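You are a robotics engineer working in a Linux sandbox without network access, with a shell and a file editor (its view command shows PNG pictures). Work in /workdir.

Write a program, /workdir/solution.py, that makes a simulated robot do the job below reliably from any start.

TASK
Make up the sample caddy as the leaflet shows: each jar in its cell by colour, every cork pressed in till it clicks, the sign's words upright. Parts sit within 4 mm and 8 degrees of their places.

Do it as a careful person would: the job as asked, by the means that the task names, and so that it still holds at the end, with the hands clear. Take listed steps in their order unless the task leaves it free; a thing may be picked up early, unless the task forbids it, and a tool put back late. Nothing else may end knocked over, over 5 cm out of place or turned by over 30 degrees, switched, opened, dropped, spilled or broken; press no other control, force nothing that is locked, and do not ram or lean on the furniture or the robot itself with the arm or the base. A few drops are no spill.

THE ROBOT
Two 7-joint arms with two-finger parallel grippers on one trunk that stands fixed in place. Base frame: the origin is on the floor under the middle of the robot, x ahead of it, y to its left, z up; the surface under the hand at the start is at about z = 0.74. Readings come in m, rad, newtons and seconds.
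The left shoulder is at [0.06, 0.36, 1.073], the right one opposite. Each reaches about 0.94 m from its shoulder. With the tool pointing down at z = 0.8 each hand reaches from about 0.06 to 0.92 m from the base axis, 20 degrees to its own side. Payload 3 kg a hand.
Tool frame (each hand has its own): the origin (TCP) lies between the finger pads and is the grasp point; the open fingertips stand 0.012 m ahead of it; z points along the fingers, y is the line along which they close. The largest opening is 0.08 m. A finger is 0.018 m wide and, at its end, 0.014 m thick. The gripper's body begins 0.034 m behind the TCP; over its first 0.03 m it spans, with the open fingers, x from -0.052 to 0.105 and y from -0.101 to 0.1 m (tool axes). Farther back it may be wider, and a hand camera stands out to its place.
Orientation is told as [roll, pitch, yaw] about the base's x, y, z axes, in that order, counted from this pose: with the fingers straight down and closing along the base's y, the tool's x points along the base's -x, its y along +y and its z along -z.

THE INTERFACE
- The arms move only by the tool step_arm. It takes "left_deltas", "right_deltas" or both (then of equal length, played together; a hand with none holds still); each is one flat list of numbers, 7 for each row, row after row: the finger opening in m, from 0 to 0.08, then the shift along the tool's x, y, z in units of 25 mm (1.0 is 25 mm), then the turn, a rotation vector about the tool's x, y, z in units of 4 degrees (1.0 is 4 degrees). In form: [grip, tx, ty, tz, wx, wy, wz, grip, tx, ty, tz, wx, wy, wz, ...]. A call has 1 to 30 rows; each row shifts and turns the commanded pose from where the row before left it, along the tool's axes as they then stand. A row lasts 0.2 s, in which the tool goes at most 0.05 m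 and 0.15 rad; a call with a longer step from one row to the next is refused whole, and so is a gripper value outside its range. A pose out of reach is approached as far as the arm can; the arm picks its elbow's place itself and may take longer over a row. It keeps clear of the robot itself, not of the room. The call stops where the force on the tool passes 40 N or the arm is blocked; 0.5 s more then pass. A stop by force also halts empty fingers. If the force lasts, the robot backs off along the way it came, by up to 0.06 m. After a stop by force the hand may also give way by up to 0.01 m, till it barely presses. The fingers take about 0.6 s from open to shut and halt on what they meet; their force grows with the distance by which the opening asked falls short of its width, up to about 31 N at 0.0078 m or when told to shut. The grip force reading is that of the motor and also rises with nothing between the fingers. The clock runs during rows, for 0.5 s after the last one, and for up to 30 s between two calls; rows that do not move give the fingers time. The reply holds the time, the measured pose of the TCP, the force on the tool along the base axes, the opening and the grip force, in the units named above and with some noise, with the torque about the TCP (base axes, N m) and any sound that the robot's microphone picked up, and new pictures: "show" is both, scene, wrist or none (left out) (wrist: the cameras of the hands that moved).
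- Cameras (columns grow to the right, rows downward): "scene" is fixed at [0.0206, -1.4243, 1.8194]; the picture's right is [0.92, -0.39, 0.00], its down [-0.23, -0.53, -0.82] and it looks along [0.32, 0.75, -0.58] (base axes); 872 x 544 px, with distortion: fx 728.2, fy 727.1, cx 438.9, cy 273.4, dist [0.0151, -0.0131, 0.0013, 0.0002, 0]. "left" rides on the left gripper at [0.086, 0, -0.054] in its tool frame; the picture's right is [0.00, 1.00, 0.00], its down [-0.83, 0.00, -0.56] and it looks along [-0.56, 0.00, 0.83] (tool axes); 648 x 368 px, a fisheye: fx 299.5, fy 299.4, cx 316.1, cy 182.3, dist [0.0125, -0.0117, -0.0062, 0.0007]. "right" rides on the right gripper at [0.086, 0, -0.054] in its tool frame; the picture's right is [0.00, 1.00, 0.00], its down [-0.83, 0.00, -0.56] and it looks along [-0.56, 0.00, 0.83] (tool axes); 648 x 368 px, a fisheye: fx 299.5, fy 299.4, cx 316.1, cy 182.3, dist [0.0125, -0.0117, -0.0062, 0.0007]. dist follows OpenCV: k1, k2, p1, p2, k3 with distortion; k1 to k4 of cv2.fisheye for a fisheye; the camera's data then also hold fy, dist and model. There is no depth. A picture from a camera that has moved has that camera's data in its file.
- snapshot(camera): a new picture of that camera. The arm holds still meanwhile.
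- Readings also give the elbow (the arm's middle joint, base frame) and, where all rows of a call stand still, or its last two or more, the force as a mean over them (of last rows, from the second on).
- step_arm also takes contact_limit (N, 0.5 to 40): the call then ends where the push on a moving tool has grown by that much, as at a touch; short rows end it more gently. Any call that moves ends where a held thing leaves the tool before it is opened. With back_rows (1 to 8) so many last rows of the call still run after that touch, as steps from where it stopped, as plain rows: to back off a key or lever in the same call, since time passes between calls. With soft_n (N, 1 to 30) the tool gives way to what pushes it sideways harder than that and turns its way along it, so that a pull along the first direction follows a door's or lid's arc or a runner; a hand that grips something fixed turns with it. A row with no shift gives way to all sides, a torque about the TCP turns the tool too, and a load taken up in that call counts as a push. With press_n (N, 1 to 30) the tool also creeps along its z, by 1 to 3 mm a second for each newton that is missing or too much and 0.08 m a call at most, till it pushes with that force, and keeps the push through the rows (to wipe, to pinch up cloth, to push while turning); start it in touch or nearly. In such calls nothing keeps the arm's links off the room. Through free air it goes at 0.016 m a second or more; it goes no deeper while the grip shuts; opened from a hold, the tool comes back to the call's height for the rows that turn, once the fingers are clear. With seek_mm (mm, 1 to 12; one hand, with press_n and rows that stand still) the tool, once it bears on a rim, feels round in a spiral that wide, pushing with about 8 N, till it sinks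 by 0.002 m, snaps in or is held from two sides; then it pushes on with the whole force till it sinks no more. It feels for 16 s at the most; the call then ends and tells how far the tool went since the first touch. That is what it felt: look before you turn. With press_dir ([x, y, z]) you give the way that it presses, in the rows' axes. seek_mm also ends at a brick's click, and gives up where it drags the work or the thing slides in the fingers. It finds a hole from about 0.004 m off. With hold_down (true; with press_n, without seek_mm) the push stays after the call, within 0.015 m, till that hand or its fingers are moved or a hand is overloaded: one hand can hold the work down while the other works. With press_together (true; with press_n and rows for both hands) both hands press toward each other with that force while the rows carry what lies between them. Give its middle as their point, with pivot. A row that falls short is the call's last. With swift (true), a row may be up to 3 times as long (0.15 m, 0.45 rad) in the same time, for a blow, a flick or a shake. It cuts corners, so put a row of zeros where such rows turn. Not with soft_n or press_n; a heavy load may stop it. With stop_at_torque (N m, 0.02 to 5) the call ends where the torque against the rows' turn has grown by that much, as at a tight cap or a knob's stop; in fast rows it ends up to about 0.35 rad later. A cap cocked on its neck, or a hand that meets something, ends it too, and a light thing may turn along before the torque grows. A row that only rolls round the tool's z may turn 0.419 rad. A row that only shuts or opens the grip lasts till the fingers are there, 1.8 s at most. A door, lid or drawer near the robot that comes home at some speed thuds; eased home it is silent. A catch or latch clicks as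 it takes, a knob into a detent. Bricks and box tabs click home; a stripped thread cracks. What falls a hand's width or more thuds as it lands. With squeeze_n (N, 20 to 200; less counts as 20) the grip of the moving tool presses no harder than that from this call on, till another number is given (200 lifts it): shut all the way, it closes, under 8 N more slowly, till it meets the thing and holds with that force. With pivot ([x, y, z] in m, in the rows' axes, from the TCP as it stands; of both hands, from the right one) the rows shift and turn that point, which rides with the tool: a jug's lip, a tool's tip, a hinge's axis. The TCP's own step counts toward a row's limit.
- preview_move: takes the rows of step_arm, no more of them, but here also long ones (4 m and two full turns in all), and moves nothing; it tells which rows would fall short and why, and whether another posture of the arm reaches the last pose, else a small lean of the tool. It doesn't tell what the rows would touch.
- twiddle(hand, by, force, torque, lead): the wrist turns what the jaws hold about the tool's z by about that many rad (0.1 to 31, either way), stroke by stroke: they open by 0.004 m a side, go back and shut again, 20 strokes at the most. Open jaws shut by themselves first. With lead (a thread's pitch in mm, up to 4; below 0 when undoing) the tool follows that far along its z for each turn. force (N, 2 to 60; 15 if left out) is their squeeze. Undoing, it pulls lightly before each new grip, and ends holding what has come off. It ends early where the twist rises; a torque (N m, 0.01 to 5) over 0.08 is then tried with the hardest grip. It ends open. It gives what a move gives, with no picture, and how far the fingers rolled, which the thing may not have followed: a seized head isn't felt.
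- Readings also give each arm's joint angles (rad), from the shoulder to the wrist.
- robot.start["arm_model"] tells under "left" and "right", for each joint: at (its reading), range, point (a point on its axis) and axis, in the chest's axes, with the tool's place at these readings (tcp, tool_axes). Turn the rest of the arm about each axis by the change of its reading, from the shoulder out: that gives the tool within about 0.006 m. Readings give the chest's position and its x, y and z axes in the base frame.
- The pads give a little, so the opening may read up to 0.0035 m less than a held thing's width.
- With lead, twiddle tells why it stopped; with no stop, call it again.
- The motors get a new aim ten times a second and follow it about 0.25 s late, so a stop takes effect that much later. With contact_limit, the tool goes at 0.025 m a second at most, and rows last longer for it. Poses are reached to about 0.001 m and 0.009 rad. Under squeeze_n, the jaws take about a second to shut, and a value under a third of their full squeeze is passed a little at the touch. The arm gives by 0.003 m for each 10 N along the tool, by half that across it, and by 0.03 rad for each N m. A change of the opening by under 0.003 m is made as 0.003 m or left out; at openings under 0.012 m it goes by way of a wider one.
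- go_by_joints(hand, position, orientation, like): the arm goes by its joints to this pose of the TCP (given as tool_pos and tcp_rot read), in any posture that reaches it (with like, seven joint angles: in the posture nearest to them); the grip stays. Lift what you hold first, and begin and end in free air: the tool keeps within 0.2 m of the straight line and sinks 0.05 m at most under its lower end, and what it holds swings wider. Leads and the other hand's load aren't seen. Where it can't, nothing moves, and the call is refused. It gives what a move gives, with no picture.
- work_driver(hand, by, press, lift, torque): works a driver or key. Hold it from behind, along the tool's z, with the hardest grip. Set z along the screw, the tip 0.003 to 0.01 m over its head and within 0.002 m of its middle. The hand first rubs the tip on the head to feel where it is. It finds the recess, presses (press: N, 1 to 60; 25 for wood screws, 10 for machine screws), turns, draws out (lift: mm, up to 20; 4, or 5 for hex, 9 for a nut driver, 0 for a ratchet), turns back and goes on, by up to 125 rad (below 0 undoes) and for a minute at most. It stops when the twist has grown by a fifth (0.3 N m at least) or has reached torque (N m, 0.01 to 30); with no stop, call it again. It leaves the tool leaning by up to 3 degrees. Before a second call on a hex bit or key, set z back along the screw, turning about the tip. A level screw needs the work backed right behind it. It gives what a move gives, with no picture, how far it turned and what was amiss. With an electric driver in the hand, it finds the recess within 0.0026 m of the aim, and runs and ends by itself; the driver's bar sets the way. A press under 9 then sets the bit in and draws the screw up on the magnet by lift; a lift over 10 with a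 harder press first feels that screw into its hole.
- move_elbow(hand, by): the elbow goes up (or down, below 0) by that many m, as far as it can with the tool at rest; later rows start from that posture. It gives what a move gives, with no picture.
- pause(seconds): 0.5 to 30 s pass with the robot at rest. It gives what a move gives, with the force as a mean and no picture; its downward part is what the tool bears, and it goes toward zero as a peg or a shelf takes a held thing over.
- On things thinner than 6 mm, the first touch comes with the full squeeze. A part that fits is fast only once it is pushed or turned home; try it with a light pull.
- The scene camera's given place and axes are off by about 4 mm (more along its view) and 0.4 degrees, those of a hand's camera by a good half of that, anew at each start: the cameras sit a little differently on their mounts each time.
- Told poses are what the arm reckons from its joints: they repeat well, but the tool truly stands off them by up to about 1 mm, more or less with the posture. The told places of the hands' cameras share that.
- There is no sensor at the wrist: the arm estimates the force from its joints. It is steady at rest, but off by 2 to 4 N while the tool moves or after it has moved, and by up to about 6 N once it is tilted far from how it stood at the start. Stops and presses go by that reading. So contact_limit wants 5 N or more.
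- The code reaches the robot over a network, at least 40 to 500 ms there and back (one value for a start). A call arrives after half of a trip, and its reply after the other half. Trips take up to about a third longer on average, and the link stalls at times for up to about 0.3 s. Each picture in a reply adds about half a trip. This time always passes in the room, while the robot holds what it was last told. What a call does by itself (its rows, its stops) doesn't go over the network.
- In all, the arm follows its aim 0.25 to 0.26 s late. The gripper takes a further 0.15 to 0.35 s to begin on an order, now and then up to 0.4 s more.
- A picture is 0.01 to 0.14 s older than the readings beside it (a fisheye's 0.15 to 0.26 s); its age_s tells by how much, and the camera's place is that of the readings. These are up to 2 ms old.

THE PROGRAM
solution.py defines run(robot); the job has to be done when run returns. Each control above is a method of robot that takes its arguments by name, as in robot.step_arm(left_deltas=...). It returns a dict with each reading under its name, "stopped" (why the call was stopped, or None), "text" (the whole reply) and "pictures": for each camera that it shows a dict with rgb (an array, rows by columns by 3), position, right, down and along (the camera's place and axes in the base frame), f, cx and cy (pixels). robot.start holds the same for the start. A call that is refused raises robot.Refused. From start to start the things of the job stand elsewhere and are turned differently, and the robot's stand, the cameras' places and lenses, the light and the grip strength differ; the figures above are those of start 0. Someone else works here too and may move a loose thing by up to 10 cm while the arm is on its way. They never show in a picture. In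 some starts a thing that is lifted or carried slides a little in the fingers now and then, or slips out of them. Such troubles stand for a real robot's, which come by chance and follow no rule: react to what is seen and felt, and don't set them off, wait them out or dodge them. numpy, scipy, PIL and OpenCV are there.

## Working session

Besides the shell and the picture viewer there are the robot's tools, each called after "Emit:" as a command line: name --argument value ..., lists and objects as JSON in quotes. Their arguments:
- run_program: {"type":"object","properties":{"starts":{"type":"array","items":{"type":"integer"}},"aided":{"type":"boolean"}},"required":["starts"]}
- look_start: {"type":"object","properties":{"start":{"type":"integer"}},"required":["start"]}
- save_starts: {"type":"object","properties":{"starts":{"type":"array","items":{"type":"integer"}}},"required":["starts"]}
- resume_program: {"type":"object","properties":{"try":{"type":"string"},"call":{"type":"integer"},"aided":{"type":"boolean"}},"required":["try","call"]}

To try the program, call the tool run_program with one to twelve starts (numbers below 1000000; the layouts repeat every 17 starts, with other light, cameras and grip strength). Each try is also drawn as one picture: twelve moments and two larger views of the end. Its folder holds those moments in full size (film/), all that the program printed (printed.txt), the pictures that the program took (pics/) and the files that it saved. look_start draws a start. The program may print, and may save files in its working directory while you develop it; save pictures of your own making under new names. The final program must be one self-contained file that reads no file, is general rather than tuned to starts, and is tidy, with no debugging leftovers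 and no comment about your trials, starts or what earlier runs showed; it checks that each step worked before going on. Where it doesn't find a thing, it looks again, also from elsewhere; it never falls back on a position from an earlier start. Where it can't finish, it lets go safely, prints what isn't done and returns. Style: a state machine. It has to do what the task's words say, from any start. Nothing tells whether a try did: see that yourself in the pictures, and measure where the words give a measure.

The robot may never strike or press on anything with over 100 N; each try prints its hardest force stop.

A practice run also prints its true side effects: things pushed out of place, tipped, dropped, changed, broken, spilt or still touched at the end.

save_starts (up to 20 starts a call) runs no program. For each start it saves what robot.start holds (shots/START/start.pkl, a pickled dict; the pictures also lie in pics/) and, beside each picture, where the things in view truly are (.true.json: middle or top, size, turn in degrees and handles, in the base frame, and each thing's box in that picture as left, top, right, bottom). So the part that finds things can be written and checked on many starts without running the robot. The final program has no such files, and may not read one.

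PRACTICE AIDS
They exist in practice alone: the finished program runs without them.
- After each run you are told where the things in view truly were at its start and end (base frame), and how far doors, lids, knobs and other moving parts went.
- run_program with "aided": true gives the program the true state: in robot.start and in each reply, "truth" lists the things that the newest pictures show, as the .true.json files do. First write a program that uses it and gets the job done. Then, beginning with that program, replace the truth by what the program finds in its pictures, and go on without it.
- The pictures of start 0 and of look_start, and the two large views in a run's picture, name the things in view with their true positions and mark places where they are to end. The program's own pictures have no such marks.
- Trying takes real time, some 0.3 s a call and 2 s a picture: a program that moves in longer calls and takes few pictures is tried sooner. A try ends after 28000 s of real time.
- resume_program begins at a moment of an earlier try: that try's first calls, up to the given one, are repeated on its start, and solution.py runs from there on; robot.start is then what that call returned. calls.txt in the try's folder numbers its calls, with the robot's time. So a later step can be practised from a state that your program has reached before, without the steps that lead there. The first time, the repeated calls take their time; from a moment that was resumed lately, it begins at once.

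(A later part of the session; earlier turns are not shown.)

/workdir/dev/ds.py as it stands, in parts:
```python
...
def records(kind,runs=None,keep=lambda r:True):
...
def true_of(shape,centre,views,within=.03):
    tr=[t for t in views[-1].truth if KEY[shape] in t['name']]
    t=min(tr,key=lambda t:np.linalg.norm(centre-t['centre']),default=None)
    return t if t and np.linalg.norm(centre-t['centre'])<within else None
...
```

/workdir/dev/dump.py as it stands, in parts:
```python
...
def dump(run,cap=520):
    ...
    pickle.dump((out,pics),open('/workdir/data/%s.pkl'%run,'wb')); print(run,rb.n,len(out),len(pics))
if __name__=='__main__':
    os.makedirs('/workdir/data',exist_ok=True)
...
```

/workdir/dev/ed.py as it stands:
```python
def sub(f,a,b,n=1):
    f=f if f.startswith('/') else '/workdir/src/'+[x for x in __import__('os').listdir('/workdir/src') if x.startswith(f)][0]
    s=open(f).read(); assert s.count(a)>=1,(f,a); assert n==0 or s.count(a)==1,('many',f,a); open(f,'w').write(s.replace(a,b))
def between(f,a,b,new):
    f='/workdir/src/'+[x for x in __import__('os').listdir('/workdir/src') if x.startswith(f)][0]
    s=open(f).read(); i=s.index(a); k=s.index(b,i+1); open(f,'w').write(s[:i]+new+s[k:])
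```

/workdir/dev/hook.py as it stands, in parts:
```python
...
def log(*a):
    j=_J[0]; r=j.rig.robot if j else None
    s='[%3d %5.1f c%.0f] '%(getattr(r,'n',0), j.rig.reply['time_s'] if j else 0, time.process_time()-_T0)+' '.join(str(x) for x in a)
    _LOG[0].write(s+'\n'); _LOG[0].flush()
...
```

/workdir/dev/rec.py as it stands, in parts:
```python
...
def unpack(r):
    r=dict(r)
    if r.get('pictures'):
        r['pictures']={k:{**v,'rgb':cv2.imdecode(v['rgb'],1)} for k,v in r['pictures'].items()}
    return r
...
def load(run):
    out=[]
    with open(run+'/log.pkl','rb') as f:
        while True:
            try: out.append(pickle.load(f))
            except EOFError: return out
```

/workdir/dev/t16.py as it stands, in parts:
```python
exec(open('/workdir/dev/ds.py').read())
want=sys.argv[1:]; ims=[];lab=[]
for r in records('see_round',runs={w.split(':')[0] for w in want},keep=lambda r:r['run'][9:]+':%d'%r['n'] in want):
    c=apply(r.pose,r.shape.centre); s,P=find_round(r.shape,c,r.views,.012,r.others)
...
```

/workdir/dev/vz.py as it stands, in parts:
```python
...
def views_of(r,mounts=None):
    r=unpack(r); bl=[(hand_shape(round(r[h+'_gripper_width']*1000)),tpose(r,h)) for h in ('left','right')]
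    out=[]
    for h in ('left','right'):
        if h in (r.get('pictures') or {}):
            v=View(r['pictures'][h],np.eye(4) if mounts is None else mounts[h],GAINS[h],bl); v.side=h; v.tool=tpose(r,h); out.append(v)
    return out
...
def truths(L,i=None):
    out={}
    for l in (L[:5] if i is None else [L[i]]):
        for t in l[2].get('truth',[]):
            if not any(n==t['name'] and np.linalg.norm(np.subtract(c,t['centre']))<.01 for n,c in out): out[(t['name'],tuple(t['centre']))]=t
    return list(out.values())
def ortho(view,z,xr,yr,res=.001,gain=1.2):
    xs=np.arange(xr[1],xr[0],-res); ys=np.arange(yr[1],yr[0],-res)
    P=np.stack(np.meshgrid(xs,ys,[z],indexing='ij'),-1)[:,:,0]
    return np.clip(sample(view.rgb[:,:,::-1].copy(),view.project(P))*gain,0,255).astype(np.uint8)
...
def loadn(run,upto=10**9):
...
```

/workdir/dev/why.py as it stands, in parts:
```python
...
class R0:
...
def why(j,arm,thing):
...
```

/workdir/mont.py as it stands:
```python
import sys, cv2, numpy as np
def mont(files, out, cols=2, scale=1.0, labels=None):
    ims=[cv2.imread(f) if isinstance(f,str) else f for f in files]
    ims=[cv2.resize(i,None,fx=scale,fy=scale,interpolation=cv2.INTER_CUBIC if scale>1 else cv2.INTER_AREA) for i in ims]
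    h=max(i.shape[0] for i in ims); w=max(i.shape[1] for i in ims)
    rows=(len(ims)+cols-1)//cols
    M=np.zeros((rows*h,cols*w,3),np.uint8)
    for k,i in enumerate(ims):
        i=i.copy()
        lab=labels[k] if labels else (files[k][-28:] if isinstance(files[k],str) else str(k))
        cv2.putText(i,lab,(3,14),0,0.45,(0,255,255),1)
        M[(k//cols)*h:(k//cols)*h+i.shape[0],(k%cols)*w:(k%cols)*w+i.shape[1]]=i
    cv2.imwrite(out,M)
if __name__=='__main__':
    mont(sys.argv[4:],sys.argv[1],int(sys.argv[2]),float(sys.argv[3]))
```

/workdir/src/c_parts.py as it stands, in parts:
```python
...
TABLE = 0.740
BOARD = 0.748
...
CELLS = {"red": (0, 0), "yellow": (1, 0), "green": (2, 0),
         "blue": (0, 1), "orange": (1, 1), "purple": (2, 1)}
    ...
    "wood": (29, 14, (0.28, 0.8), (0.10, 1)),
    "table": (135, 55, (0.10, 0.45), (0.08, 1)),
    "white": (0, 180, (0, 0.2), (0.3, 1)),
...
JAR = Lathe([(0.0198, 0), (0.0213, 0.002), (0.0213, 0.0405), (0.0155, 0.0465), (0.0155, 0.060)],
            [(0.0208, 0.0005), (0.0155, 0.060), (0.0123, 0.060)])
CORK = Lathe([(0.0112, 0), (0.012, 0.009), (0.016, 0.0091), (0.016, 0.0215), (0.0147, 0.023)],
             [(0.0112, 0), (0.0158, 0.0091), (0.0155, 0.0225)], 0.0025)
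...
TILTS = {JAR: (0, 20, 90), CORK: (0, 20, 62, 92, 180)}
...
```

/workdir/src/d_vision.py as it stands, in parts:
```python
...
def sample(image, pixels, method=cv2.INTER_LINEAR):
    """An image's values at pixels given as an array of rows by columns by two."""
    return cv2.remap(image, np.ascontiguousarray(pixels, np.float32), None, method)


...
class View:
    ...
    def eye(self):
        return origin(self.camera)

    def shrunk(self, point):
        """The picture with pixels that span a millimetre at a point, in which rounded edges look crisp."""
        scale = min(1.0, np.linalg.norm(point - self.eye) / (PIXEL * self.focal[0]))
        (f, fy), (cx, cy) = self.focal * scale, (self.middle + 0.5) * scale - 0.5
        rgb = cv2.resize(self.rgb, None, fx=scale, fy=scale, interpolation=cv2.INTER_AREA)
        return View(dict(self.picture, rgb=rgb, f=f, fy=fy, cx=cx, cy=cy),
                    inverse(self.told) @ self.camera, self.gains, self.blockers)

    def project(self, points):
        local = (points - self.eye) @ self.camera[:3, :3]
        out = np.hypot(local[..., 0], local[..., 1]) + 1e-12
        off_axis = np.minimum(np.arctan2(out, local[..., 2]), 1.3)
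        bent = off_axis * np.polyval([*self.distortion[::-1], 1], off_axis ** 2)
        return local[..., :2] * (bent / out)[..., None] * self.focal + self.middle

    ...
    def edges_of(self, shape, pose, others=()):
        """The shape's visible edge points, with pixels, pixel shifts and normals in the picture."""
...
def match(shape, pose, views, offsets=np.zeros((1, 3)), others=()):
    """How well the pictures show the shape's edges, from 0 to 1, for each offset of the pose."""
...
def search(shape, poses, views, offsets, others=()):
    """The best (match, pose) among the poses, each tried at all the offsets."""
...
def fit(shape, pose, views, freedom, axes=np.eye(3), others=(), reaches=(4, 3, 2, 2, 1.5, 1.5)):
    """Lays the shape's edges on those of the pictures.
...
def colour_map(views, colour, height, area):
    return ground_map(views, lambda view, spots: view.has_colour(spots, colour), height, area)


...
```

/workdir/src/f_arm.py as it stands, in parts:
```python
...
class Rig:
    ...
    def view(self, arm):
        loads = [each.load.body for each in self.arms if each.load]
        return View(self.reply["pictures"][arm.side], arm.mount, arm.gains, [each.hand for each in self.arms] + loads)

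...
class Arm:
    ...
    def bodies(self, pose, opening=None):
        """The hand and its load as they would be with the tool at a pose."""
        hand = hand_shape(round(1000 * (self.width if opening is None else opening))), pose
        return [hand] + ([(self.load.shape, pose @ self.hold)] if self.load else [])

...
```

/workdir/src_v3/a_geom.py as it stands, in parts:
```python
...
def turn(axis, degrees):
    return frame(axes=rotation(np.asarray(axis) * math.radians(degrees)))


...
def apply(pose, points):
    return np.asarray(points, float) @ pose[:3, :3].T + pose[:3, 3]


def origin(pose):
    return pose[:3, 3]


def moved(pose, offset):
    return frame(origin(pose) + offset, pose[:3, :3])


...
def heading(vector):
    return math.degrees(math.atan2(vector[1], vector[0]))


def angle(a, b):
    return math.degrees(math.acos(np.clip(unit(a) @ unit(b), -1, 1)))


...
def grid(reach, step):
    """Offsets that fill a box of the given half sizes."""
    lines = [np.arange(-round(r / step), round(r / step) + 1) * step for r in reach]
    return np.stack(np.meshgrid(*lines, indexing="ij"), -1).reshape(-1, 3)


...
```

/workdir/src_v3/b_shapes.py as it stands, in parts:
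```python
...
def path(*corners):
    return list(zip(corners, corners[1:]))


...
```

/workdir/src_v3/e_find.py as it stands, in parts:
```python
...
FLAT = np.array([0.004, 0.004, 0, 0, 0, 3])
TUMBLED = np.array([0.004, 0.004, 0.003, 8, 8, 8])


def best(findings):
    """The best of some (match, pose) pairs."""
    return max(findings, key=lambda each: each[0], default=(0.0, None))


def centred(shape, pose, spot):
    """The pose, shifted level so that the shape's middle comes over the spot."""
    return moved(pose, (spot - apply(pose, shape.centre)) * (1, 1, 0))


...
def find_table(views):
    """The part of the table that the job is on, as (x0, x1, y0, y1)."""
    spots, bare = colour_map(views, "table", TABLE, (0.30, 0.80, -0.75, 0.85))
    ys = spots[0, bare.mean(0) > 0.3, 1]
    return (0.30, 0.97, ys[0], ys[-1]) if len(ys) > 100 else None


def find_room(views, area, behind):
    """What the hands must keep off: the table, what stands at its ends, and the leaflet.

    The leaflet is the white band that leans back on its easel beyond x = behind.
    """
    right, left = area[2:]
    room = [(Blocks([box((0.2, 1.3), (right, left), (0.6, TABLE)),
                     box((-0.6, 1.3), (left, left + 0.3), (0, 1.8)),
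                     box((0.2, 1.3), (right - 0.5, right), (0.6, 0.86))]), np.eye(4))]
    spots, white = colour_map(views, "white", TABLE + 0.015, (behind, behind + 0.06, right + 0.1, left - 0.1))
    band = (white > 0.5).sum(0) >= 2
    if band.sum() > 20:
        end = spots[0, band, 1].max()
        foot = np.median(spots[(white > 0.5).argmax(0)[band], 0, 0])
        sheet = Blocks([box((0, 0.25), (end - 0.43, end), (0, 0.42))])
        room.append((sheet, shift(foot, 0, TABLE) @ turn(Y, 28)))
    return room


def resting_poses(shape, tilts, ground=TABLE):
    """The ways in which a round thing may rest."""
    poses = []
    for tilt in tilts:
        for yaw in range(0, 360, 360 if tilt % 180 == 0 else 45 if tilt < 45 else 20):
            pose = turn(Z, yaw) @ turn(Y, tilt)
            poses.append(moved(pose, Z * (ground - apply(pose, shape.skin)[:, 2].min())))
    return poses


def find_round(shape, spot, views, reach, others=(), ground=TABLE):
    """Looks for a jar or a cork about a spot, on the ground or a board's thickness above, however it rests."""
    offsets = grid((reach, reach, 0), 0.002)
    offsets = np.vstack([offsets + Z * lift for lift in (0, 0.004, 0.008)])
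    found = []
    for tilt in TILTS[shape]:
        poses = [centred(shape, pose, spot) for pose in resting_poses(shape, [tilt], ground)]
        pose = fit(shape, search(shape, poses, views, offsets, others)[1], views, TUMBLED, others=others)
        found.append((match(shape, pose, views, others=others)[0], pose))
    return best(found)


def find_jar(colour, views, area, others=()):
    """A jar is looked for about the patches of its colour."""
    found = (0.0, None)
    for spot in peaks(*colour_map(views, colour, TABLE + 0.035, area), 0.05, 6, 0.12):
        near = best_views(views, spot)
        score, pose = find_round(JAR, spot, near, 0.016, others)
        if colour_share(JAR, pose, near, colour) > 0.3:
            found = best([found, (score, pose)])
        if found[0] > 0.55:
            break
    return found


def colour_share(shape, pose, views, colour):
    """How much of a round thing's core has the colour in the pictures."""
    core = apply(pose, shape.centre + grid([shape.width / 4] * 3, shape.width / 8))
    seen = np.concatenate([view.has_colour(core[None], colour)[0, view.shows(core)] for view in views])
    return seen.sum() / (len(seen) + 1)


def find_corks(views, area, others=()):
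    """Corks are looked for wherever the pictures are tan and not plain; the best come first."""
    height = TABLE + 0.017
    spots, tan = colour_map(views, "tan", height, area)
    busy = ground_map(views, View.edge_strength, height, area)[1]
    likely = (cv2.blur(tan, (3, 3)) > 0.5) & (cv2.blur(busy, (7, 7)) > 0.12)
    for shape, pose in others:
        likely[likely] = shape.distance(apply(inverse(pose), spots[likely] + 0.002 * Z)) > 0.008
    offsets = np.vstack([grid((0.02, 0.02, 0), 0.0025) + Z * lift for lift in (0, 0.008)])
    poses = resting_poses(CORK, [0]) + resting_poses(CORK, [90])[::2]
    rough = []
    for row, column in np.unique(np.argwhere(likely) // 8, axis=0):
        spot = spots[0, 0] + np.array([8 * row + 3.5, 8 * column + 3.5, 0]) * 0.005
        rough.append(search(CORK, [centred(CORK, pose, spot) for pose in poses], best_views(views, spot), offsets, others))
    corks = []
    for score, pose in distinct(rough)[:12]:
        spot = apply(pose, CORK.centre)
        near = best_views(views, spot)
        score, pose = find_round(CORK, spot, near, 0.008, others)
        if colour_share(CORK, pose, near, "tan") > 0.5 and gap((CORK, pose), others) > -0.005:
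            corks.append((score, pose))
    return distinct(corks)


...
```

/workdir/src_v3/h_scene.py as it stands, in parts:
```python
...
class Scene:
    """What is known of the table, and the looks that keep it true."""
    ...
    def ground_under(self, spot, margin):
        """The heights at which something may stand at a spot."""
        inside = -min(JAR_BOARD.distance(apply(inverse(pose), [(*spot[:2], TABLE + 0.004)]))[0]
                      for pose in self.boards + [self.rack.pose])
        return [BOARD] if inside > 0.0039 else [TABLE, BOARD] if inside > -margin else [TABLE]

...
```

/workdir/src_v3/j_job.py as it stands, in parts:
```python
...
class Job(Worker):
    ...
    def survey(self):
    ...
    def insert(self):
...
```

View /workdir/v/a.png

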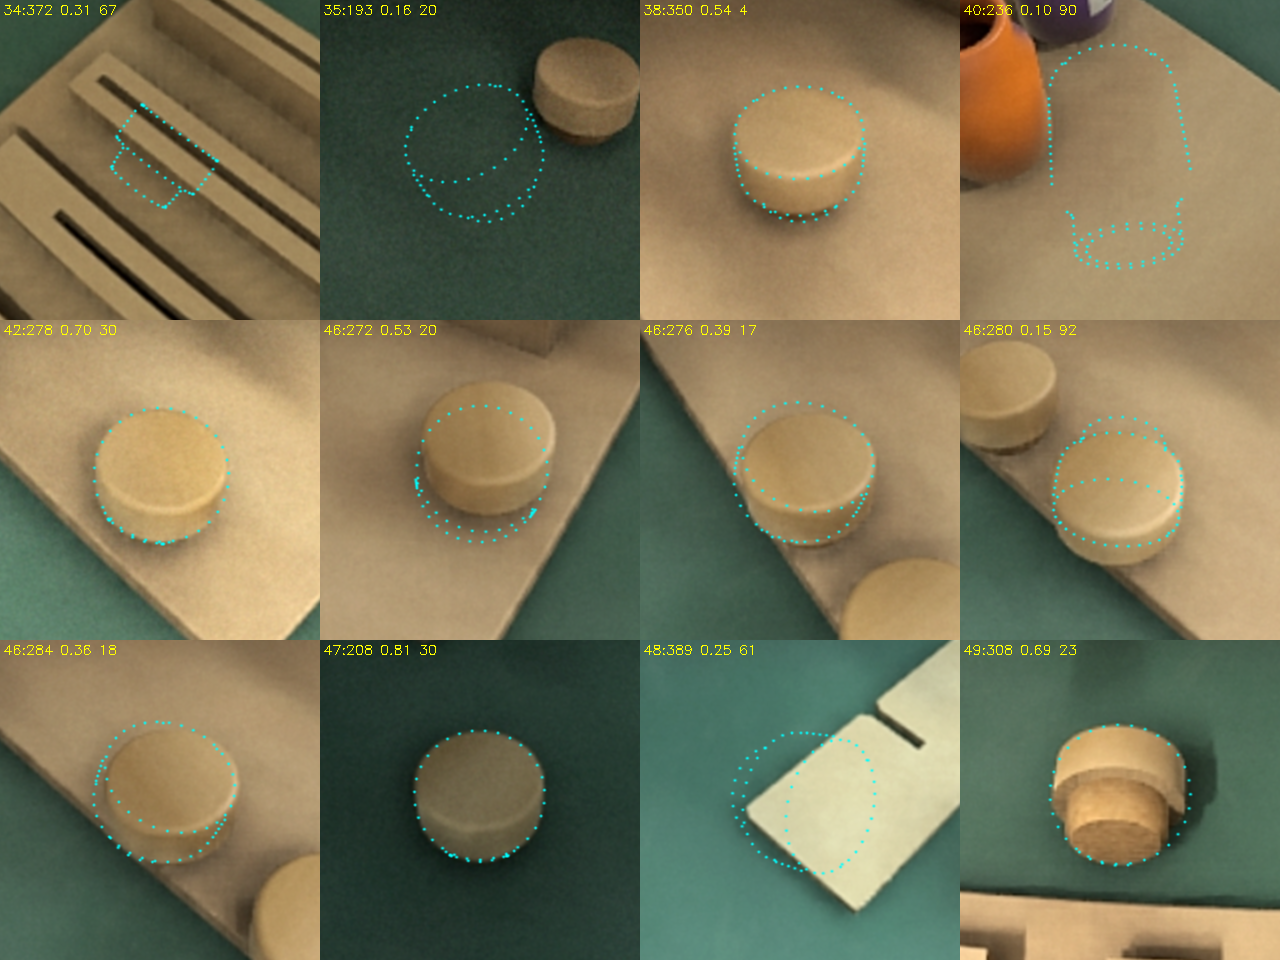

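```bash
cd /workdir; cat > dev/t17.py <<'E'
exec(open('/workdir/dev/ds.py').read())
import importlib
def count(shape,pose,views,others): return sum(len(v.edges_of(shape,pose,others)[0]) for v in views)
def find2(shape,spot,views,reach,others,grounds,soft=.3,keep=2):
    small=[v.shrunk(spot) for v in views]
    offsets=grid((reach,reach,0),.002); found=[]
    for tilt in TILTS[shape]:
        for ground in grounds:
            rough=[search(shape,[centred(shape,p,spot)],small,offsets,others) for p in resting_poses(shape,[tilt],ground)]
            for _,pose in sorted(rough,key=lambda e:-e[0])[:keep]:
                flat=tilt%180==0
                pose=fit(shape,pose,small,FLAT if flat else np.array([.003,.003,.001,3,3,10]),others=others,reaches=(3,2,1.5))
                pose=search(shape,[pose],views,grid((.001,)*3,.0005),others)[1]
                pose=fit(shape,pose,views,np.array([.002,.002,.001]+[.3 if flat else 3]*2+[6]),others=others,reaches=(3,2,1.5))
                s=match(shape,pose,views,others=others)[0]
                found.append(((s-soft)*count(shape,pose,views,others),s,pose,tilt))
    return found
if __name__=='__main__':
  res=[]; seen=collections.Counter(); sc=Scene()
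  for r in records('see_round',keep=lambda r:r['n']<430):
    c=apply(r.pose,r.shape.centre); key=(r.run,tuple((c*50).round()),len(r.views)); seen[key]+=1
    if seen[key]>2: continue
    t=true_of(r.shape,c,r.views,.025); sc.boards=r.boards; sc.rack.pose=r.rack
    F=find2(r.shape,c,r.views,.012,r.others,sc.ground_under(c,.02))
    res.append((r.tag,r.name,len(r.views),t and t['tilt'],[(s,count(r.shape,P,r.views,r.others),np.linalg.norm(apply(P,r.shape.centre)-t['centre'])*1000 if t else -1,angle(P[:3,2],Z),tl) for e,s,P,tl in F]))
  pickle.dump(res,open('/tmp/t17.pkl','wb'))
E
cat > dev/t18.py <<'E'
import pickle,numpy as np
res=pickle.load(open('/tmp/t17.pkl','rb'))
def pick(F,soft,pen): return max(F,key=lambda f:(f[0]-soft-(pen if f[4]==20 else 0))*f[1] if soft>=0 else f[0]-(pen if f[4]==20 else 0))
for soft in (-1,0.45,.3,.15,0):
  for pen in (0,.05,.1):
    out=[]
    for kind in ('cork','jar'):
      for lying in (0,1):
        R=[x for x in res if x[3] is not None and (x[1].startswith('cork'))==(kind=='cork') and (x[3]>10)==lying]
        A=np.array([pick(x[4],soft,pen) for x in R]); T=np.array([x[3] for x in R])
        out.append('%s%d n%d p5 %.2f bad %d'%(kind,lying,len(R),np.percentile(A[:,0],5),((A[:,2]>4)|(abs(A[:,3]-T)>15)).sum()))
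    print(soft,pen,out)
for x in res:
    f=pick(x[4],.3,.05)
    if (x[3] is None and (f[3]>5 or f[0]<.6)) or x[3] is not None and (f[0]<.6 or f[2]>4 or abs(f[3]-x[3])>15): print(x[0],x[1][:4],x[2],x[3],' | '.join('%.2f n%d %4.1f %3.0f'%y[:4] for y in sorted(x[4],key=lambda f:-(f[0]-.3)*f[1])[:3]))
E
time python3 dev/t17.py; python3 dev/t18.py
```

```text
-1 0 ['cork0 n59 p5 0.63 bad 1', 'cork1 n17 p5 0.69 bad 2', 'jar0 n72 p5 0.72 bad 0', 'jar1 n21 p5 0.63 bad 0']
-1 0.05 ['cork0 n59 p5 0.63 bad 0', 'cork1 n17 p5 0.68 bad 1', 'jar0 n72 p5 0.72 bad 0', 'jar1 n21 p5 0.63 bad 0']
-1 0.1 ['cork0 n59 p5 0.63 bad 0', 'cork1 n17 p5 0.68 bad 1', 'jar0 n72 p5 0.72 bad 0', 'jar1 n21 p5 0.63 bad 0']
0.45 0 ['cork0 n59 p5 0.59 bad 3', 'cork1 n17 p5 0.67 bad 1', 'jar0 n72 p5 0.72 bad 0', 'jar1 n21 p5 0.63 bad 0']
0.45 0.05 ['cork0 n59 p5 0.63 bad 0', 'cork1 n17 p5 0.67 bad 1', 'jar0 n72 p5 0.72 bad 0', 'jar1 n21 p5 0.63 bad 0']
0.45 0.1 ['cork0 n59 p5 0.63 bad 0', 'cork1 n17 p5 0.67 bad 1', 'jar0 n72 p5 0.72 bad 0', 'jar1 n21 p5 0.63 bad 0']
0.3 0 ['cork0 n59 p5 0.59 bad 5', 'cork1 n17 p5 0.67 bad 1', 'jar0 n72 p5 0.72 bad 0', 'jar1 n21 p5 0.63 bad 0']
0.3 0.05 ['cork0 n59 p5 0.59 bad 4', 'cork1 n17 p5 0.67 bad 1', 'jar0 n72 p5 0.72 bad 0', 'jar1 n21 p5 0.63 bad 0']
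0.3 0.1 ['cork0 n59 p5 0.63 bad 1', 'cork1 n17 p5 0.67 bad 1', 'jar0 n72 p5 0.72 bad 0', 'jar1 n21 p5 0.63 bad 0']
0.15 0 ['cork0 n59 p5 0.58 bad 9', 'cork1 n17 p5 0.67 bad 1', 'jar0 n72 p5 0.72 bad 0', 'jar1 n21 p5 0.63 bad 0']
0.15 0.05 ['cork0 n59 p5 0.58 bad 9', 'cork1 n17 p5 0.67 bad 1', 'jar0 n72 p5 0.72 bad 0', 'jar1 n21 p5 0.63 bad 0']
0.15 0.1 ['cork0 n59 p5 0.59 bad 8', 'cork1 n17 p5 0.67 bad 1', 'jar0 n72 p5 0.72 bad 0', 'jar1 n21 p5 0.63 bad 0']
0 0 ['cork0 n59 p5 0.54 bad 19', 'cork1 n17 p5 0.67 bad 1', 'jar0 n72 p5 0.72 bad 0', 'jar1 n21 p5 0.63 bad 0']
0 0.05 ['cork0 n59 p5 0.54 bad 19', 'cork1 n17 p5 0.67 bad 1', 'jar0 n72 p5 0.72 bad 0', 'jar1 n21 p5 0.63 bad 0']
0 0.1 ['cork0 n59 p5 0.52 bad 19', 'cork1 n17 p5 0.67 bad 1', 'jar0 n72 p5 0.72 bad 0', 'jar1 n21 p5 0.63 bad 0']
34:223 cork 1 0 0.65 n84  3.8 180 | 0.83 n55  0.5   0 | 0.70 n67  5.2  60
34:335 cork 2 None 0.41 n117 -1.0  63 | 0.25 n129 -1.0  62 | 0.12 n92 -1.0  20
34:372 cork 2 None 0.41 n122 -1.0  62 | 0.20 n137 -1.0  61 | 0.09 n85 -1.0   0
34:382 cork 2 None 0.37 n120 -1.0  62 | 0.25 n136 -1.0  60 | 0.18 n93 -1.0  21
35:193 cork 1 None 0.15 n60 -1.0  62 | 0.12 n56 -1.0  62 | 0.15 n67 -1.0  20
35:272 cork 1 None 0.62 n79 -1.0  92 | 0.59 n79 -1.0  92 | 0.60 n54 -1.0  20
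35:273 cork 2 None 0.67 n160 -1.0  93 | 0.64 n160 -1.0  92 | 0.65 n112 -1.0  19
35:346 cork 2 None 0.66 n145 -1.0  93 | 0.65 n151 -1.0  93 | 0.55 n112 -1.0  20
35:358 cork 1 None 0.63 n65 -1.0  93 | 0.60 n66 -1.0  94 | 0.37 n73 -1.0  63
35:368 cork 1 None 0.69 n79 -1.0  93 | 0.67 n79 -1.0  93 | 0.62 n66 -1.0  61
35:369 cork 2 None 0.67 n159 -1.0  92 | 0.66 n160 -1.0  92 | 0.64 n114 -1.0  22
35:370 cork 2 None 0.68 n160 -1.0  93 | 0.68 n159 -1.0  93 | 0.62 n113 -1.0  21
35:378 cork 1 None 0.67 n79 -1.0  93 | 0.64 n79 -1.0  92 | 0.61 n67 -1.0  62
35:389 cork 2 None 0.66 n159 -1.0  93 | 0.66 n158 -1.0  94 | 0.66 n112 -1.0  20
35:390 cork 2 None 0.66 n158 -1.0  94 | 0.66 n159 -1.0  93 | 0.57 n137 -1.0  65
38:302 cork 1 0 0.59 n58  1.5   0 | 0.51 n54  6.4  19 | 0.48 n56  6.9  19
38:350 cork 1 None 0.56 n58 -1.0   0 | 0.48 n59 -1.0  20 | 0.48 n56 -1.0  19
40:236 oran 1 None 0.14 n98 -1.0  20 | 0.12 n95 -1.0   0 | 0.11 n96 -1.0  20
41:356 cork 2 None 0.70 n158 -1.0  94 | 0.68 n157 -1.0  93 | 0.62 n125 -1.0  61
41:363 cork 2 None 0.72 n160 -1.0  93 | 0.71 n162 -1.0  94 | 0.61 n125 -1.0  62
41:370 cork 2 None 0.44 n122 -1.0  63 | 0.22 n132 -1.0  62 | 0.13 n93 -1.0  20
42:298 cork 1 None 0.70 n77 -1.0  95 | 0.66 n75 -1.0  93 | 0.62 n60 -1.0  59
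42:299 cork 2 None 0.70 n152 -1.0  95 | 0.53 n129 -1.0  59 | 0.51 n133 -1.0  20
42:300 cork 2 None 0.71 n150 -1.0  95 | 0.71 n148 -1.0  94 | 0.53 n128 -1.0  59
42:308 cork 1 None 0.79 n67 -1.0  95 | 0.78 n68 -1.0  94 | 0.78 n54 -1.0  60
42:309 cork 2 None 0.74 n143 -1.0  94 | 0.74 n133 -1.0  95 | 0.60 n122 -1.0  59
42:310 cork 2 None 0.72 n142 -1.0  94 | 0.73 n133 -1.0  95 | 0.59 n120 -1.0  58
44:328 cork 1 63 0.65 n61  2.2  92 | 0.64 n60  1.0  91 | 0.58 n66  8.5  21
46:272 cork 1 None 0.61 n54 -1.0  20 | 0.56 n54 -1.0  21 | 0.43 n55 -1.0 180
46:276 cork 1 0 0.54 n54  6.0  22 | 0.59 n37  1.7   0 | 0.45 n50  2.8  19
46:280 cork 1 0 0.61 n50  3.5  22 | 0.57 n55  6.9  22 | 0.64 n36  1.9   0
46:284 cork 1 0 0.50 n55  6.5  20 | 0.50 n49  2.8  19 | 0.54 n34  1.9   0
46:288 cork 1 0 0.57 n55  5.8  21 | 0.64 n32  2.0   0 | 0.50 n52  4.1  62
48:389 cork 1 None 0.26 n65 -1.0  61 | 0.26 n74 -1.0  92 | 0.23 n55 -1.0  20
real	0m28.092s
user	0m27.874s
sys	0m0.208s
```

```bash
cd /workdir; python3 - <<'E'
import sys; sys.path.insert(0,'/workdir/dev')
from ed import *
between('e_','def find_round','def find_jar','''def find_round(shape, spot, views, reach, others=(), grounds=(TABLE, BOARD)):
    """Looks for a jar or a cork about a spot, however it rests; leaning is taken as less likely."""
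    small, offsets = [view.shrunk(spot) for view in views], grid((reach, reach, 0), 0.002)
    found = []
    for tilt, ground in itertools.product(TILTS[shape], grounds):
        rough = [search(shape, [centred(shape, pose, spot)], small, offsets, others)
                 for pose in resting_poses(shape, tilt, ground)]
        freedom = np.array([0.003, 0.003, 0.001] + [3 if tilt % 180 else 0.3] * 2 + [8])
        for _, pose in sorted(rough, key=lambda each: -each[0])[:2]:
            pose = fit(shape, pose, small, freedom, others=others, reaches=(3, 2, 1.5))
            pose = search(shape, [pose], views, grid([0.001] * 3, 0.0005), others)[1]
            pose = fit(shape, pose, views, freedom, others=others, reaches=(3, 2, 1.5))
            found.append((match(shape, pose, views, others=others)[0] - 0.08 * (tilt == 20), pose))
    return best(found)


''')
between('e_','def resting_poses','def find_round','''def resting_poses(shape, tilt, ground=TABLE):
    """The ways in which a round thing may rest at a tilt."""
    poses = [turn(Z, yaw) @ turn(Y, tilt) for yaw in range(0, 360, 360 if tilt % 180 == 0 else 45 if tilt < 45 else 20)]
    return [moved(pose, Z * (ground - apply(pose, shape.skin)[:, 2].min())) for pose in poses]


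''')
sub('e_','resting_poses(CORK, [0]) + resting_poses(CORK, [90])[::2]','resting_poses(CORK, 0) + resting_poses(CORK, 90)[::2]')
sub('e_','TUMBLED = np.array([0.004, 0.004, 0.003, 8, 8, 8])\n','')
sub('c_','"table": (135, 55, (0.10, 0.45)','"table": (137, 40, (0.13, 0.45)')
E
cat > dev/t19.py <<'E'
exec(open('/workdir/dev/ds.py').read())
seen=collections.Counter(); S=collections.defaultdict(list); H=collections.defaultdict(list)
for r in records('see_round',keep=lambda r:r['n']<430):
    c=apply(r.pose,r.shape.centre); key=(r.run,tuple((c*50).round()),len(r.views)); seen[key]+=1
    if seen[key]>1: continue
    s,P=find_round(r.shape,c,r.views,.016,r.others)
    if s<.48: continue
    col=r.colour if r.shape is JAR else 'tan'
    sh=colour_share(r.shape,P,r.views,col); oth=max((colour_share(r.shape,P,r.views,k),k) for k in CELLS if k!=col)
    S[col].append(sh)
    core=apply(P,r.shape.centre+grid([r.shape.width/4]*3,r.shape.width/8))
    for v in r.views: H[col].append(np.median(cv2.cvtColor(sample(v.smooth,v.project(core[None]))/255,cv2.COLOR_RGB2HSV)[0],axis=0))
    if sh<.5 or oth[0]>.15: print(r.tag,col,'%.2f tilt %.0f share %.2f'%(s,angle(P[:3,2],Z),sh),oth)
for k in S: print(k,np.percentile(S[k],[0,10,50]).round(2),'hsv',np.percentile(H[k],[0,5,50,95,100],axis=0).T.round(2).tolist())
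E
time python3 dev/t19.py
```

```text
44:138 green 0.73 tilt 22 share 0.48 (np.float64(0.0), 'yellow')
45:255 orange 0.79 tilt 89 share 0.07 (np.float64(0.0), 'yellow')
red [0.66 0.74 0.82] hsv [[1.65, 1.66, 3.89, 5.86, 5.91], [0.6, 0.61, 0.76, 0.8, 0.81], [0.25, 0.25, 0.33, 0.45, 0.45]]
yellow [0.78 0.79 0.81] hsv [[45.7, 45.75, 46.55, 47.68, 47.97], [0.68, 0.71, 0.84, 0.86, 0.86], [0.29, 0.33, 0.4, 0.53, 0.58]]
green [0.48 0.69 0.74] hsv [[91.68, 108.06, 123.64, 125.93, 126.2], [0.52, 0.53, 0.56, 0.59, 0.6], [0.09, 0.16, 0.25, 0.28, 0.3]]
blue [0.79 0.79 0.81] hsv [[222.2, 222.22, 223.11, 223.75, 223.93], [0.55, 0.55, 0.57, 0.6, 0.6], [0.22, 0.24, 0.3, 0.33, 0.34]]
orange [0.07 0.63 0.75] hsv [[20.85, 20.86, 24.04, 28.66, 40.36], [0.11, 0.53, 0.84, 0.87, 0.87], [0.36, 0.36, 0.45, 0.64, 0.68]]
purple [0.81 0.83 0.88] hsv [[274.31, 274.58, 276.56, 278.23, 278.4], [0.41, 0.41, 0.43, 0.45, 0.46], [0.21, 0.22, 0.26, 0.3, 0.32]]
tan [0.9  0.98 0.99] hsv [[33.04, 33.48, 36.07, 37.91, 41.8], [0.39, 0.42, 0.46, 0.53, 0.55], [0.3, 0.38, 0.62, 0.77, 0.97]]
real	0m41.484s
user	0m41.262s
sys	0m0.208s
```

```bash
cd /workdir; python3 - <<'E'
import sys; sys.path.insert(0,'/workdir/dev')
from ed import *
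sub('e_','''    core = apply(pose, shape.centre + grid([shape.width / 4] * 3, shape.width / 8))''','''    core = apply(pose, shape.centre + grid((shape.width / 3, shape.width / 3, shape.height / 2.5), 0.005))''')
E
python3 dev/t19.py | cut -c1-60; cat > dev/t20.py <<'E'
exec(open('/workdir/dev/why.py').read().split("if __name__")[0])
RUNS=['014_start34','014_start35','013_start2','013_start3','014_start38','011_start5','014_start40','014_start41','014_start42','011_start9','014_start44','014_start45','014_start46','014_start47','014_start48','014_start49','013_start16']
ims=[]
for run in RUNS:
    L=loadn(run,4); V=[v for l in L[1:5] for v in views_of(l[2])]; sg=[t for t in truths(L) if 'sign' in t['name']][0]['centre']
    area=find_table(V); row=[]
    for z in (0,.015):
        spots,white=colour_map(V,'white',TABLE+z,(sg[0]+.005,sg[0]+.075,area[2]+.1,area[3]-.1)); band=(white>.5).sum(0)>=2
        row+=[np.median(spots[(white>.5).argmax(0)[band],0,0])-sg[0],spots[0,band,1].min()-sg[1],spots[0,band,1].max()-sg[1]]
    print(run,sg,np.round(row,3))
    if run in('014_start34','014_start44','014_start40'):
        v=max(V,key=lambda v:v.eye[0]-abs(v.eye[1]-sg[1]+.05)); ims.append(ortho(v,TABLE,(sg[0]-.1,sg[0]+.2),(sg[1]-.3,sg[1]+.2),gain=1.4))
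mont(ims,'/workdir/v/a.png',3,1)
E
python3 dev/t20.py
```

```text
34:157 orange 0.82 tilt 88 share 0.47 (np.float64(0.0), 'yel
44:138 green 0.73 tilt 22 share 0.48 (np.float64(0.001853568
45:255 orange 0.79 tilt 89 share 0.35 (np.float64(0.0), 'yel
red [0.67 0.69 0.73] hsv [[1.65, 1.66, 3.89, 5.86, 5.91], [0
yellow [0.65 0.71 0.76] hsv [[45.7, 45.75, 46.55, 47.68, 47.
green [0.48 0.58 0.63] hsv [[91.68, 108.06, 123.64, 125.93, 
blue [0.67 0.67 0.69] hsv [[222.2, 222.22, 223.11, 223.75, 2
orange [0.35 0.49 0.65] hsv [[20.85, 20.86, 24.04, 28.66, 40
purple [0.69 0.72 0.76] hsv [[274.31, 274.58, 276.56, 278.23
tan [0.81 0.93 0.98] hsv [[33.04, 33.48, 36.07, 37.91, 41.8]
014_start34 [0.836, -0.272, 0.805] [0.03  0.072 0.452 0.015 0.072 0.447]
014_start35 [0.836, -0.122, 0.805] [0.035 0.092 0.442 0.02  0.087 0.447]
013_start2 [0.836, -0.172, 0.805] [0.03  0.072 0.442 0.02  0.072 0.447]
013_start3 [0.886, -0.172, 0.805] [0.025 0.077 0.442 0.01  0.072 0.447]
014_start38 [0.886, -0.172, 0.805] [0.035 0.077 0.437 0.02  0.077 0.442]
011_start5 [0.836, -0.222, 0.805] [0.025 0.087 0.457 0.015 0.072 0.457]
014_start40 [0.836, -0.222, 0.805] [0.03  0.102 0.462 0.02  0.067 0.457]
014_start41 [0.886, -0.272, 0.805] [0.035 0.062 0.452 0.02  0.057 0.452]
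014_start42 [0.886, -0.172, 0.805] [0.03  0.077 0.532 0.02  0.072 0.442]
011_start9 [0.886, -0.272, 0.805] [0.035 0.062 0.457 0.02  0.062 0.457]
014_start44 [0.836, -0.222, 0.805] [0.03  0.097 0.462 0.02  0.072 0.457]
014_start45 [0.886, -0.222, 0.805] [0.03  0.077 0.462 0.02  0.072 0.457]
014_start46 [0.886, -0.172, 0.805] [0.03  0.077 0.437 0.02  0.072 0.447]
014_start47 [0.836, -0.122, 0.805] [0.035 0.087 0.442 0.025 0.082 0.447]
014_start48 [0.836, -0.122, 0.805] [0.03  0.097 0.437 0.02  0.087 0.442]
014_start49 [0.886, -0.172, 0.805] [0.035 0.072 0.437 0.02  0.067 0.442]
013_start16 [0.936, -0.172, 0.805] [0.035 0.087 0.432 0.02  0.082 0.437]
```

View /workdir/v/a.png

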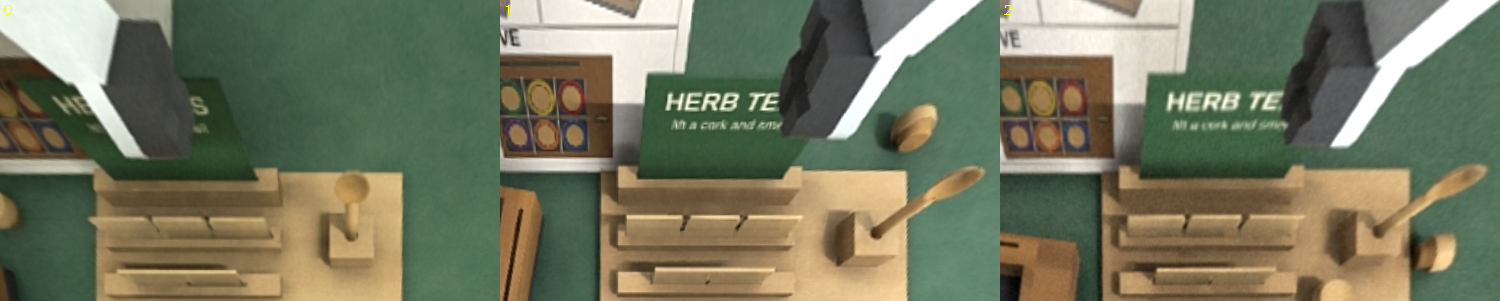

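```bash
cd /workdir; python3 - <<'E'
import sys; sys.path.insert(0,'/workdir/dev')
from ed import *
sub('e_','''colour_map(views, "white", TABLE + 0.015, (behind, behind + 0.06, right + 0.1, left - 0.1))
    band = (white > 0.5).sum(0) >= 2
    if band.sum() > 20:
        end = spots[0, band, 1].max()
''','''colour_map(views, "white", TABLE + 0.004, (behind, behind + 0.06, right + 0.1, left - 0.1))
    band = (white > 0.5).sum(0) >= 2
    band &= np.convolve(band, np.ones(16))[:len(band)] > 10
    if band.sum() > 12:
        end = spots[0, band, 1].max()
''')
E
cat > dev/t21.py <<'E'
exec(open('/workdir/dev/why.py').read().split("if __name__")[0])
RUNS=['014_start34','014_start35','013_start2','013_start3','014_start38','011_start5','014_start40','014_start41','014_start42','011_start9','014_start44','014_start45','014_start46','014_start47','014_start48','014_start49','013_start16']
out={}
for k,run in enumerate(RUNS):
    L=loadn(run,5); j=Job(R0(unpack(L[0][2]))); V=[v for l in L[1:5] for v in views_of(l[2])]
    j.look_over=lambda m:V; j.survey(); sc=j.scene
    corks=find_corks(V,sc.area,sc.bodies()+sc.room[1:])
    rk=origin(sc.rack.pose); sh=sc.room[1]
    print(k,'rack',rk[:2].round(3),'foot %.3f ends'%(origin(sh[1])[0]-rk[0]),(sh[0].boxes[0][:,1]-rk[1]).round(3),'jars',[('%.0f'%angle(x.pose[:3,2],Z) if x.sure else None) for x in sc.jars.values()])
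    print('    ',' '.join('%.2f(%.3f,%.3f,t%.0f,h%.0f)'%(s,*apply(P,CORK.centre)[:2],angle(P[:3,2],Z),heading(P[:3,2])) for s,P in corks[:8]))
    out[k]=dict(run=run,corks=corks,rack=sc.rack.pose,room=[(s.boxes,p) for s,p in sc.room],boards=sc.boards,area=sc.area,jars={c:x.pose for c,x in sc.jars.items()},caddy=sc.caddy.pose)
pickle.dump(out,open('/workdir/dev/layouts.pkl','wb'))
E
time python3 dev/t21.py
```

```text
0 rack [ 0.833 -0.273] foot 0.030 ends [0.023 0.453] jars ['0', '0', '0', '0', '89', '0']
     0.85(0.456,-0.025,t0,h-93) 0.83(0.817,-0.083,t0,h-157) 0.82(0.629,-0.501,t0,h119) 0.80(0.410,-0.384,t0,h-146) 0.68(0.549,-0.190,t0,h-78)
1 rack [ 0.834 -0.123] foot 0.030 ends [0.013 0.443] jars ['0', '0', '0', '0', '0', '0']
     0.88(0.652,0.039,t0,h-124) 0.86(0.523,0.183,t0,h-133) 0.83(0.519,0.056,t0,h-119) 0.79(0.792,0.053,t0,h172) 0.65(0.655,-0.351,t94,h-91) 0.65(0.553,0.008,t92,h93)
2 rack [ 0.83  -0.175] foot 0.030 ends [0.015 0.445] jars ['0', '0', '0', '0', '0', '0']
     0.81(0.473,-0.366,t0,h174) 0.73(0.390,-0.054,t0,h-82) 0.72(0.478,-0.062,t0,h-137) 0.70(0.677,-0.371,t0,h-152) 0.53(0.539,-0.304,t0,h-88) 0.51(0.561,-0.097,t0,h-136)
3 rack [ 0.884 -0.174] foot 0.025 ends [0.014 0.444] jars ['0', '0', '0', '0', '0', '0']
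     0.84(0.595,-0.019,t0,h-143) 0.81(0.634,0.076,t0,h109) 0.63(0.677,-0.075,t0,h-125) 0.57(0.893,-0.396,t0,h148) 0.50(0.704,-0.349,t0,h-101)
4 rack [ 0.884 -0.174] foot 0.030 ends [0.014 0.444] jars ['88', '0', '0', '0', '0', '0']
     0.87(0.552,-0.004,t0,h-128) 0.81(0.421,-0.155,t0,h-100) 0.68(0.528,-0.343,t0,h173) 0.64(0.655,-0.112,t0,h-147) 0.63(0.893,-0.369,t0,h-146) 0.61(0.634,-0.254,t0,h46)
5 rack [ 0.833 -0.224] foot 0.025 ends [0.029 0.459] jars ['0', '0', '0', '0', '0', '0']
     0.74(0.508,-0.177,t0,h-167) 0.69(0.684,-0.411,t0,h166) 0.64(0.586,-0.190,t0,h4) 0.62(0.606,-0.294,t0,h-166) 0.62(0.624,-0.140,t0,h-64)
6 rack [ 0.836 -0.222] foot 0.025 ends [0.032 0.462] jars ['0', '89', '0', '0', '0', '0']
     0.87(0.568,0.033,t0,h-87) 0.76(0.491,-0.144,t0,h-129) 0.65(0.578,-0.382,t0,h51) 0.57(0.704,-0.344,t0,h-173) 0.51(0.898,-0.423,t61,h147)
7 rack [ 0.884 -0.274] foot 0.030 ends [0.024 0.454] jars ['0', '0', '0', '0', '0', '0']
     0.88(0.542,-0.256,t0,h-116) 0.80(0.596,-0.111,t0,h-33) 0.72(0.847,-0.504,t0,h136) 0.71(0.953,-0.436,t61,h166) 0.70(0.520,-0.346,t0,h-119) 0.66(0.788,-0.382,t0,h-120)
8 rack [ 0.886 -0.173] foot 0.030 ends [0.008 0.438] jars ['0', '0', '0', '0', '0', '0']
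     0.83(0.630,-0.431,t0,h-154) 0.79(0.581,0.003,t0,h141) 0.72(0.689,-0.163,t0,h-148) 0.67(0.600,-0.325,t0,h-164) 0.55(0.610,-0.110,t0,h-93) 0.55(0.847,-0.403,t93,h-87)
9 rack [ 0.88  -0.277] foot 0.035 ends [0.032 0.462] jars ['0', '0', '0', '0', '0', '0']
     0.79(0.678,-0.538,t0,h173) 0.78(0.866,-0.046,t60,h-157) 0.77(0.520,-0.207,t0,h-129) 0.74(0.558,-0.126,t0,h162) 0.68(0.642,-0.231,t0,h103) 0.66(0.669,-0.301,t0,h-115)
10 rack [ 0.835 -0.223] foot 0.030 ends [0.033 0.463] jars ['0', '0', '0', '0', '0', '0']
     0.88(0.596,-0.043,t0,h-28) 0.68(0.623,-0.170,t0,h134) 0.62(0.727,-0.337,t0,h-103) 0.61(0.777,-0.441,t60,h164)
11 rack [ 0.883 -0.225] foot 0.030 ends [0.03 0.46] jars ['20', '0', '0', '0', '0', '0']
     0.87(0.567,0.123,t0,h-51) 0.85(0.543,-0.226,t0,h-122) 0.74(0.791,-0.473,t0,h152) 0.66(0.605,-0.187,t0,h73) 0.66(0.768,-0.405,t0,h171) 0.44(0.872,-0.415,t0,h-171)
12 rack [ 0.889 -0.175] foot 0.025 ends [0.015 0.445] jars ['0', '0', '0', '0', '0', '0']
     0.86(0.583,-0.400,t0,h-12) 0.83(0.782,-0.442,t0,h139) 0.81(0.579,0.117,t0,h-40) 0.77(0.594,-0.216,t0,h38) 0.70(0.591,-0.265,t0,h-131) 0.61(0.770,-0.352,t0,h-150)
13 rack [ 0.834 -0.125] foot 0.035 ends [0.015 0.445] jars ['0', '0', '0', '0', '0', '0']
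     0.83(0.489,0.184,t0,h-152) 0.82(0.489,-0.029,t0,h-87) 0.74(0.623,-0.319,t0,h-73) 0.64(0.869,-0.369,t0,h-166) 0.64(0.620,-0.248,t0,h150)
14 rack [ 0.835 -0.123] foot 0.030 ends [0.008 0.438] jars ['0', '0', '0', '0', '0', '0']
     0.88(0.560,0.019,t0,h-124) 0.83(0.432,-0.042,t0,h-117) 0.82(0.555,-0.371,t0,h119) 0.82(0.783,-0.387,t0,h162) 0.69(0.717,-0.226,t0,h123) 0.64(0.657,-0.253,t0,h52)
15 rack [ 0.883 -0.177] foot 0.033 ends [0.012 0.442] jars ['0', '0', '0', '0', '0', '0']
     0.87(0.583,0.004,t0,h98) 0.84(0.588,-0.424,t0,h164) 0.81(0.537,-0.081,t0,h-86) 0.62(0.712,-0.161,t0,h162) 0.56(0.690,-0.288,t0,h161) 0.36(0.888,0.477,t61,h-135)
16 rack [ 0.933 -0.172] foot 0.035 ends [0.007 0.437] jars ['0', '0', '0', '0', '0', '0']
     0.77(0.542,-0.065,t0,h-77) 0.70(0.674,-0.367,t0,h-113) 0.55(0.699,-0.140,t0,h145) 0.52(0.664,-0.042,t0,h-77) 0.48(0.802,-0.105,t0,h-68)
real	7m53.495s
user	7m52.676s
sys	0m0.632s
```

```bash
cd /workdir; cat > dev/t22.py <<'E'
exec(open('/workdir/dev/vz.py').read())
D=pickle.load(open('/workdir/dev/layouts.pkl','rb'))
for k,d in D.items():
    L=loadn(d['run'],4); T=[t for t in truths(L) if 'cork' in t['name']]
    known=[apply(P,CORK.centre) for s,P in d['corks'] if s>.47]
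    extra=[t for t in T if min(np.linalg.norm(t['centre']-c) for c in known)>.02]
    txt=open('/workdir/runs/'+d['run']+'/log.txt').read() if os.path.exists('/workdir/runs/'+d['run']+'/log.txt') else ''
    more=[]
    for m in re.finditer(r'cork (0\.\d+) \[(.*?)\] tilt (\S+)',txt):
        p=np.array(m.group(2).split(),float)/1000
        if float(m.group(1))>.55 and p[0]>.75 and min(np.linalg.norm(p[:2]-c[:2]) for c in known+[x[0] for x in more])>.03: more.append((p,m.group(3),m.group(1)))
    print(k,len(known),[(t['centre'],t['tilt']) for t in extra],[(p.round(3).tolist(),a,b) for p,a,b in more][:3], [(t['centre'],t['tilt']) for t in T if t['centre'][0]>.84 and t not in extra])
E
python3 dev/t22.py; ls shots | head -30
```

```text
0 5 [([0.894, -0.285, 0.756], 94)] [([0.902, -0.292, 0.757], '59.7', '0.68')] []
1 6 [] [] []
2 6 [] [] []
3 5 [] [] [([0.893, -0.395, 0.751], 0)]
4 6 [] [([0.842, -0.368, 0.75], '9.0', '0.67')] [([0.892, -0.368, 0.759], 0)]
5 5 [([0.884, -0.381, 0.756], 94)] [([0.898, -0.387, 0.752], '59.1', '0.60')] []
6 5 [] [] [([0.893, -0.421, 0.756], 94)]
7 6 [] [] [([0.847, -0.503, 0.751], 0)]
8 6 [] [] []
9 6 [] [] [([0.865, -0.044, 0.751], 0)]
10 4 [([0.926, -0.236, 0.751], 0), ([0.907, -0.324, 0.751], 0)] [([0.909, -0.326, 0.741], '8.0', '0.73'), ([0.922, -0.237, 0.744], '2.6', '0.70')] []
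11 5 [] [([0.821, -0.413, 0.748], '0.8', '0.62')] []
12 6 [] [] []
13 5 [] [] []
14 6 [] [] []
15 5 [([0.776, -0.052, 0.756], 94)] [([0.776, -0.065, 0.758], '94.5', '0.61')] []
16 5 [([0.648, -0.131, 0.759], 0), ([0.782, -0.304, 0.759], 0)] [] []
0
1
10
11
12
13
14
15
16
2
3
4
5
6
7
8
9
```

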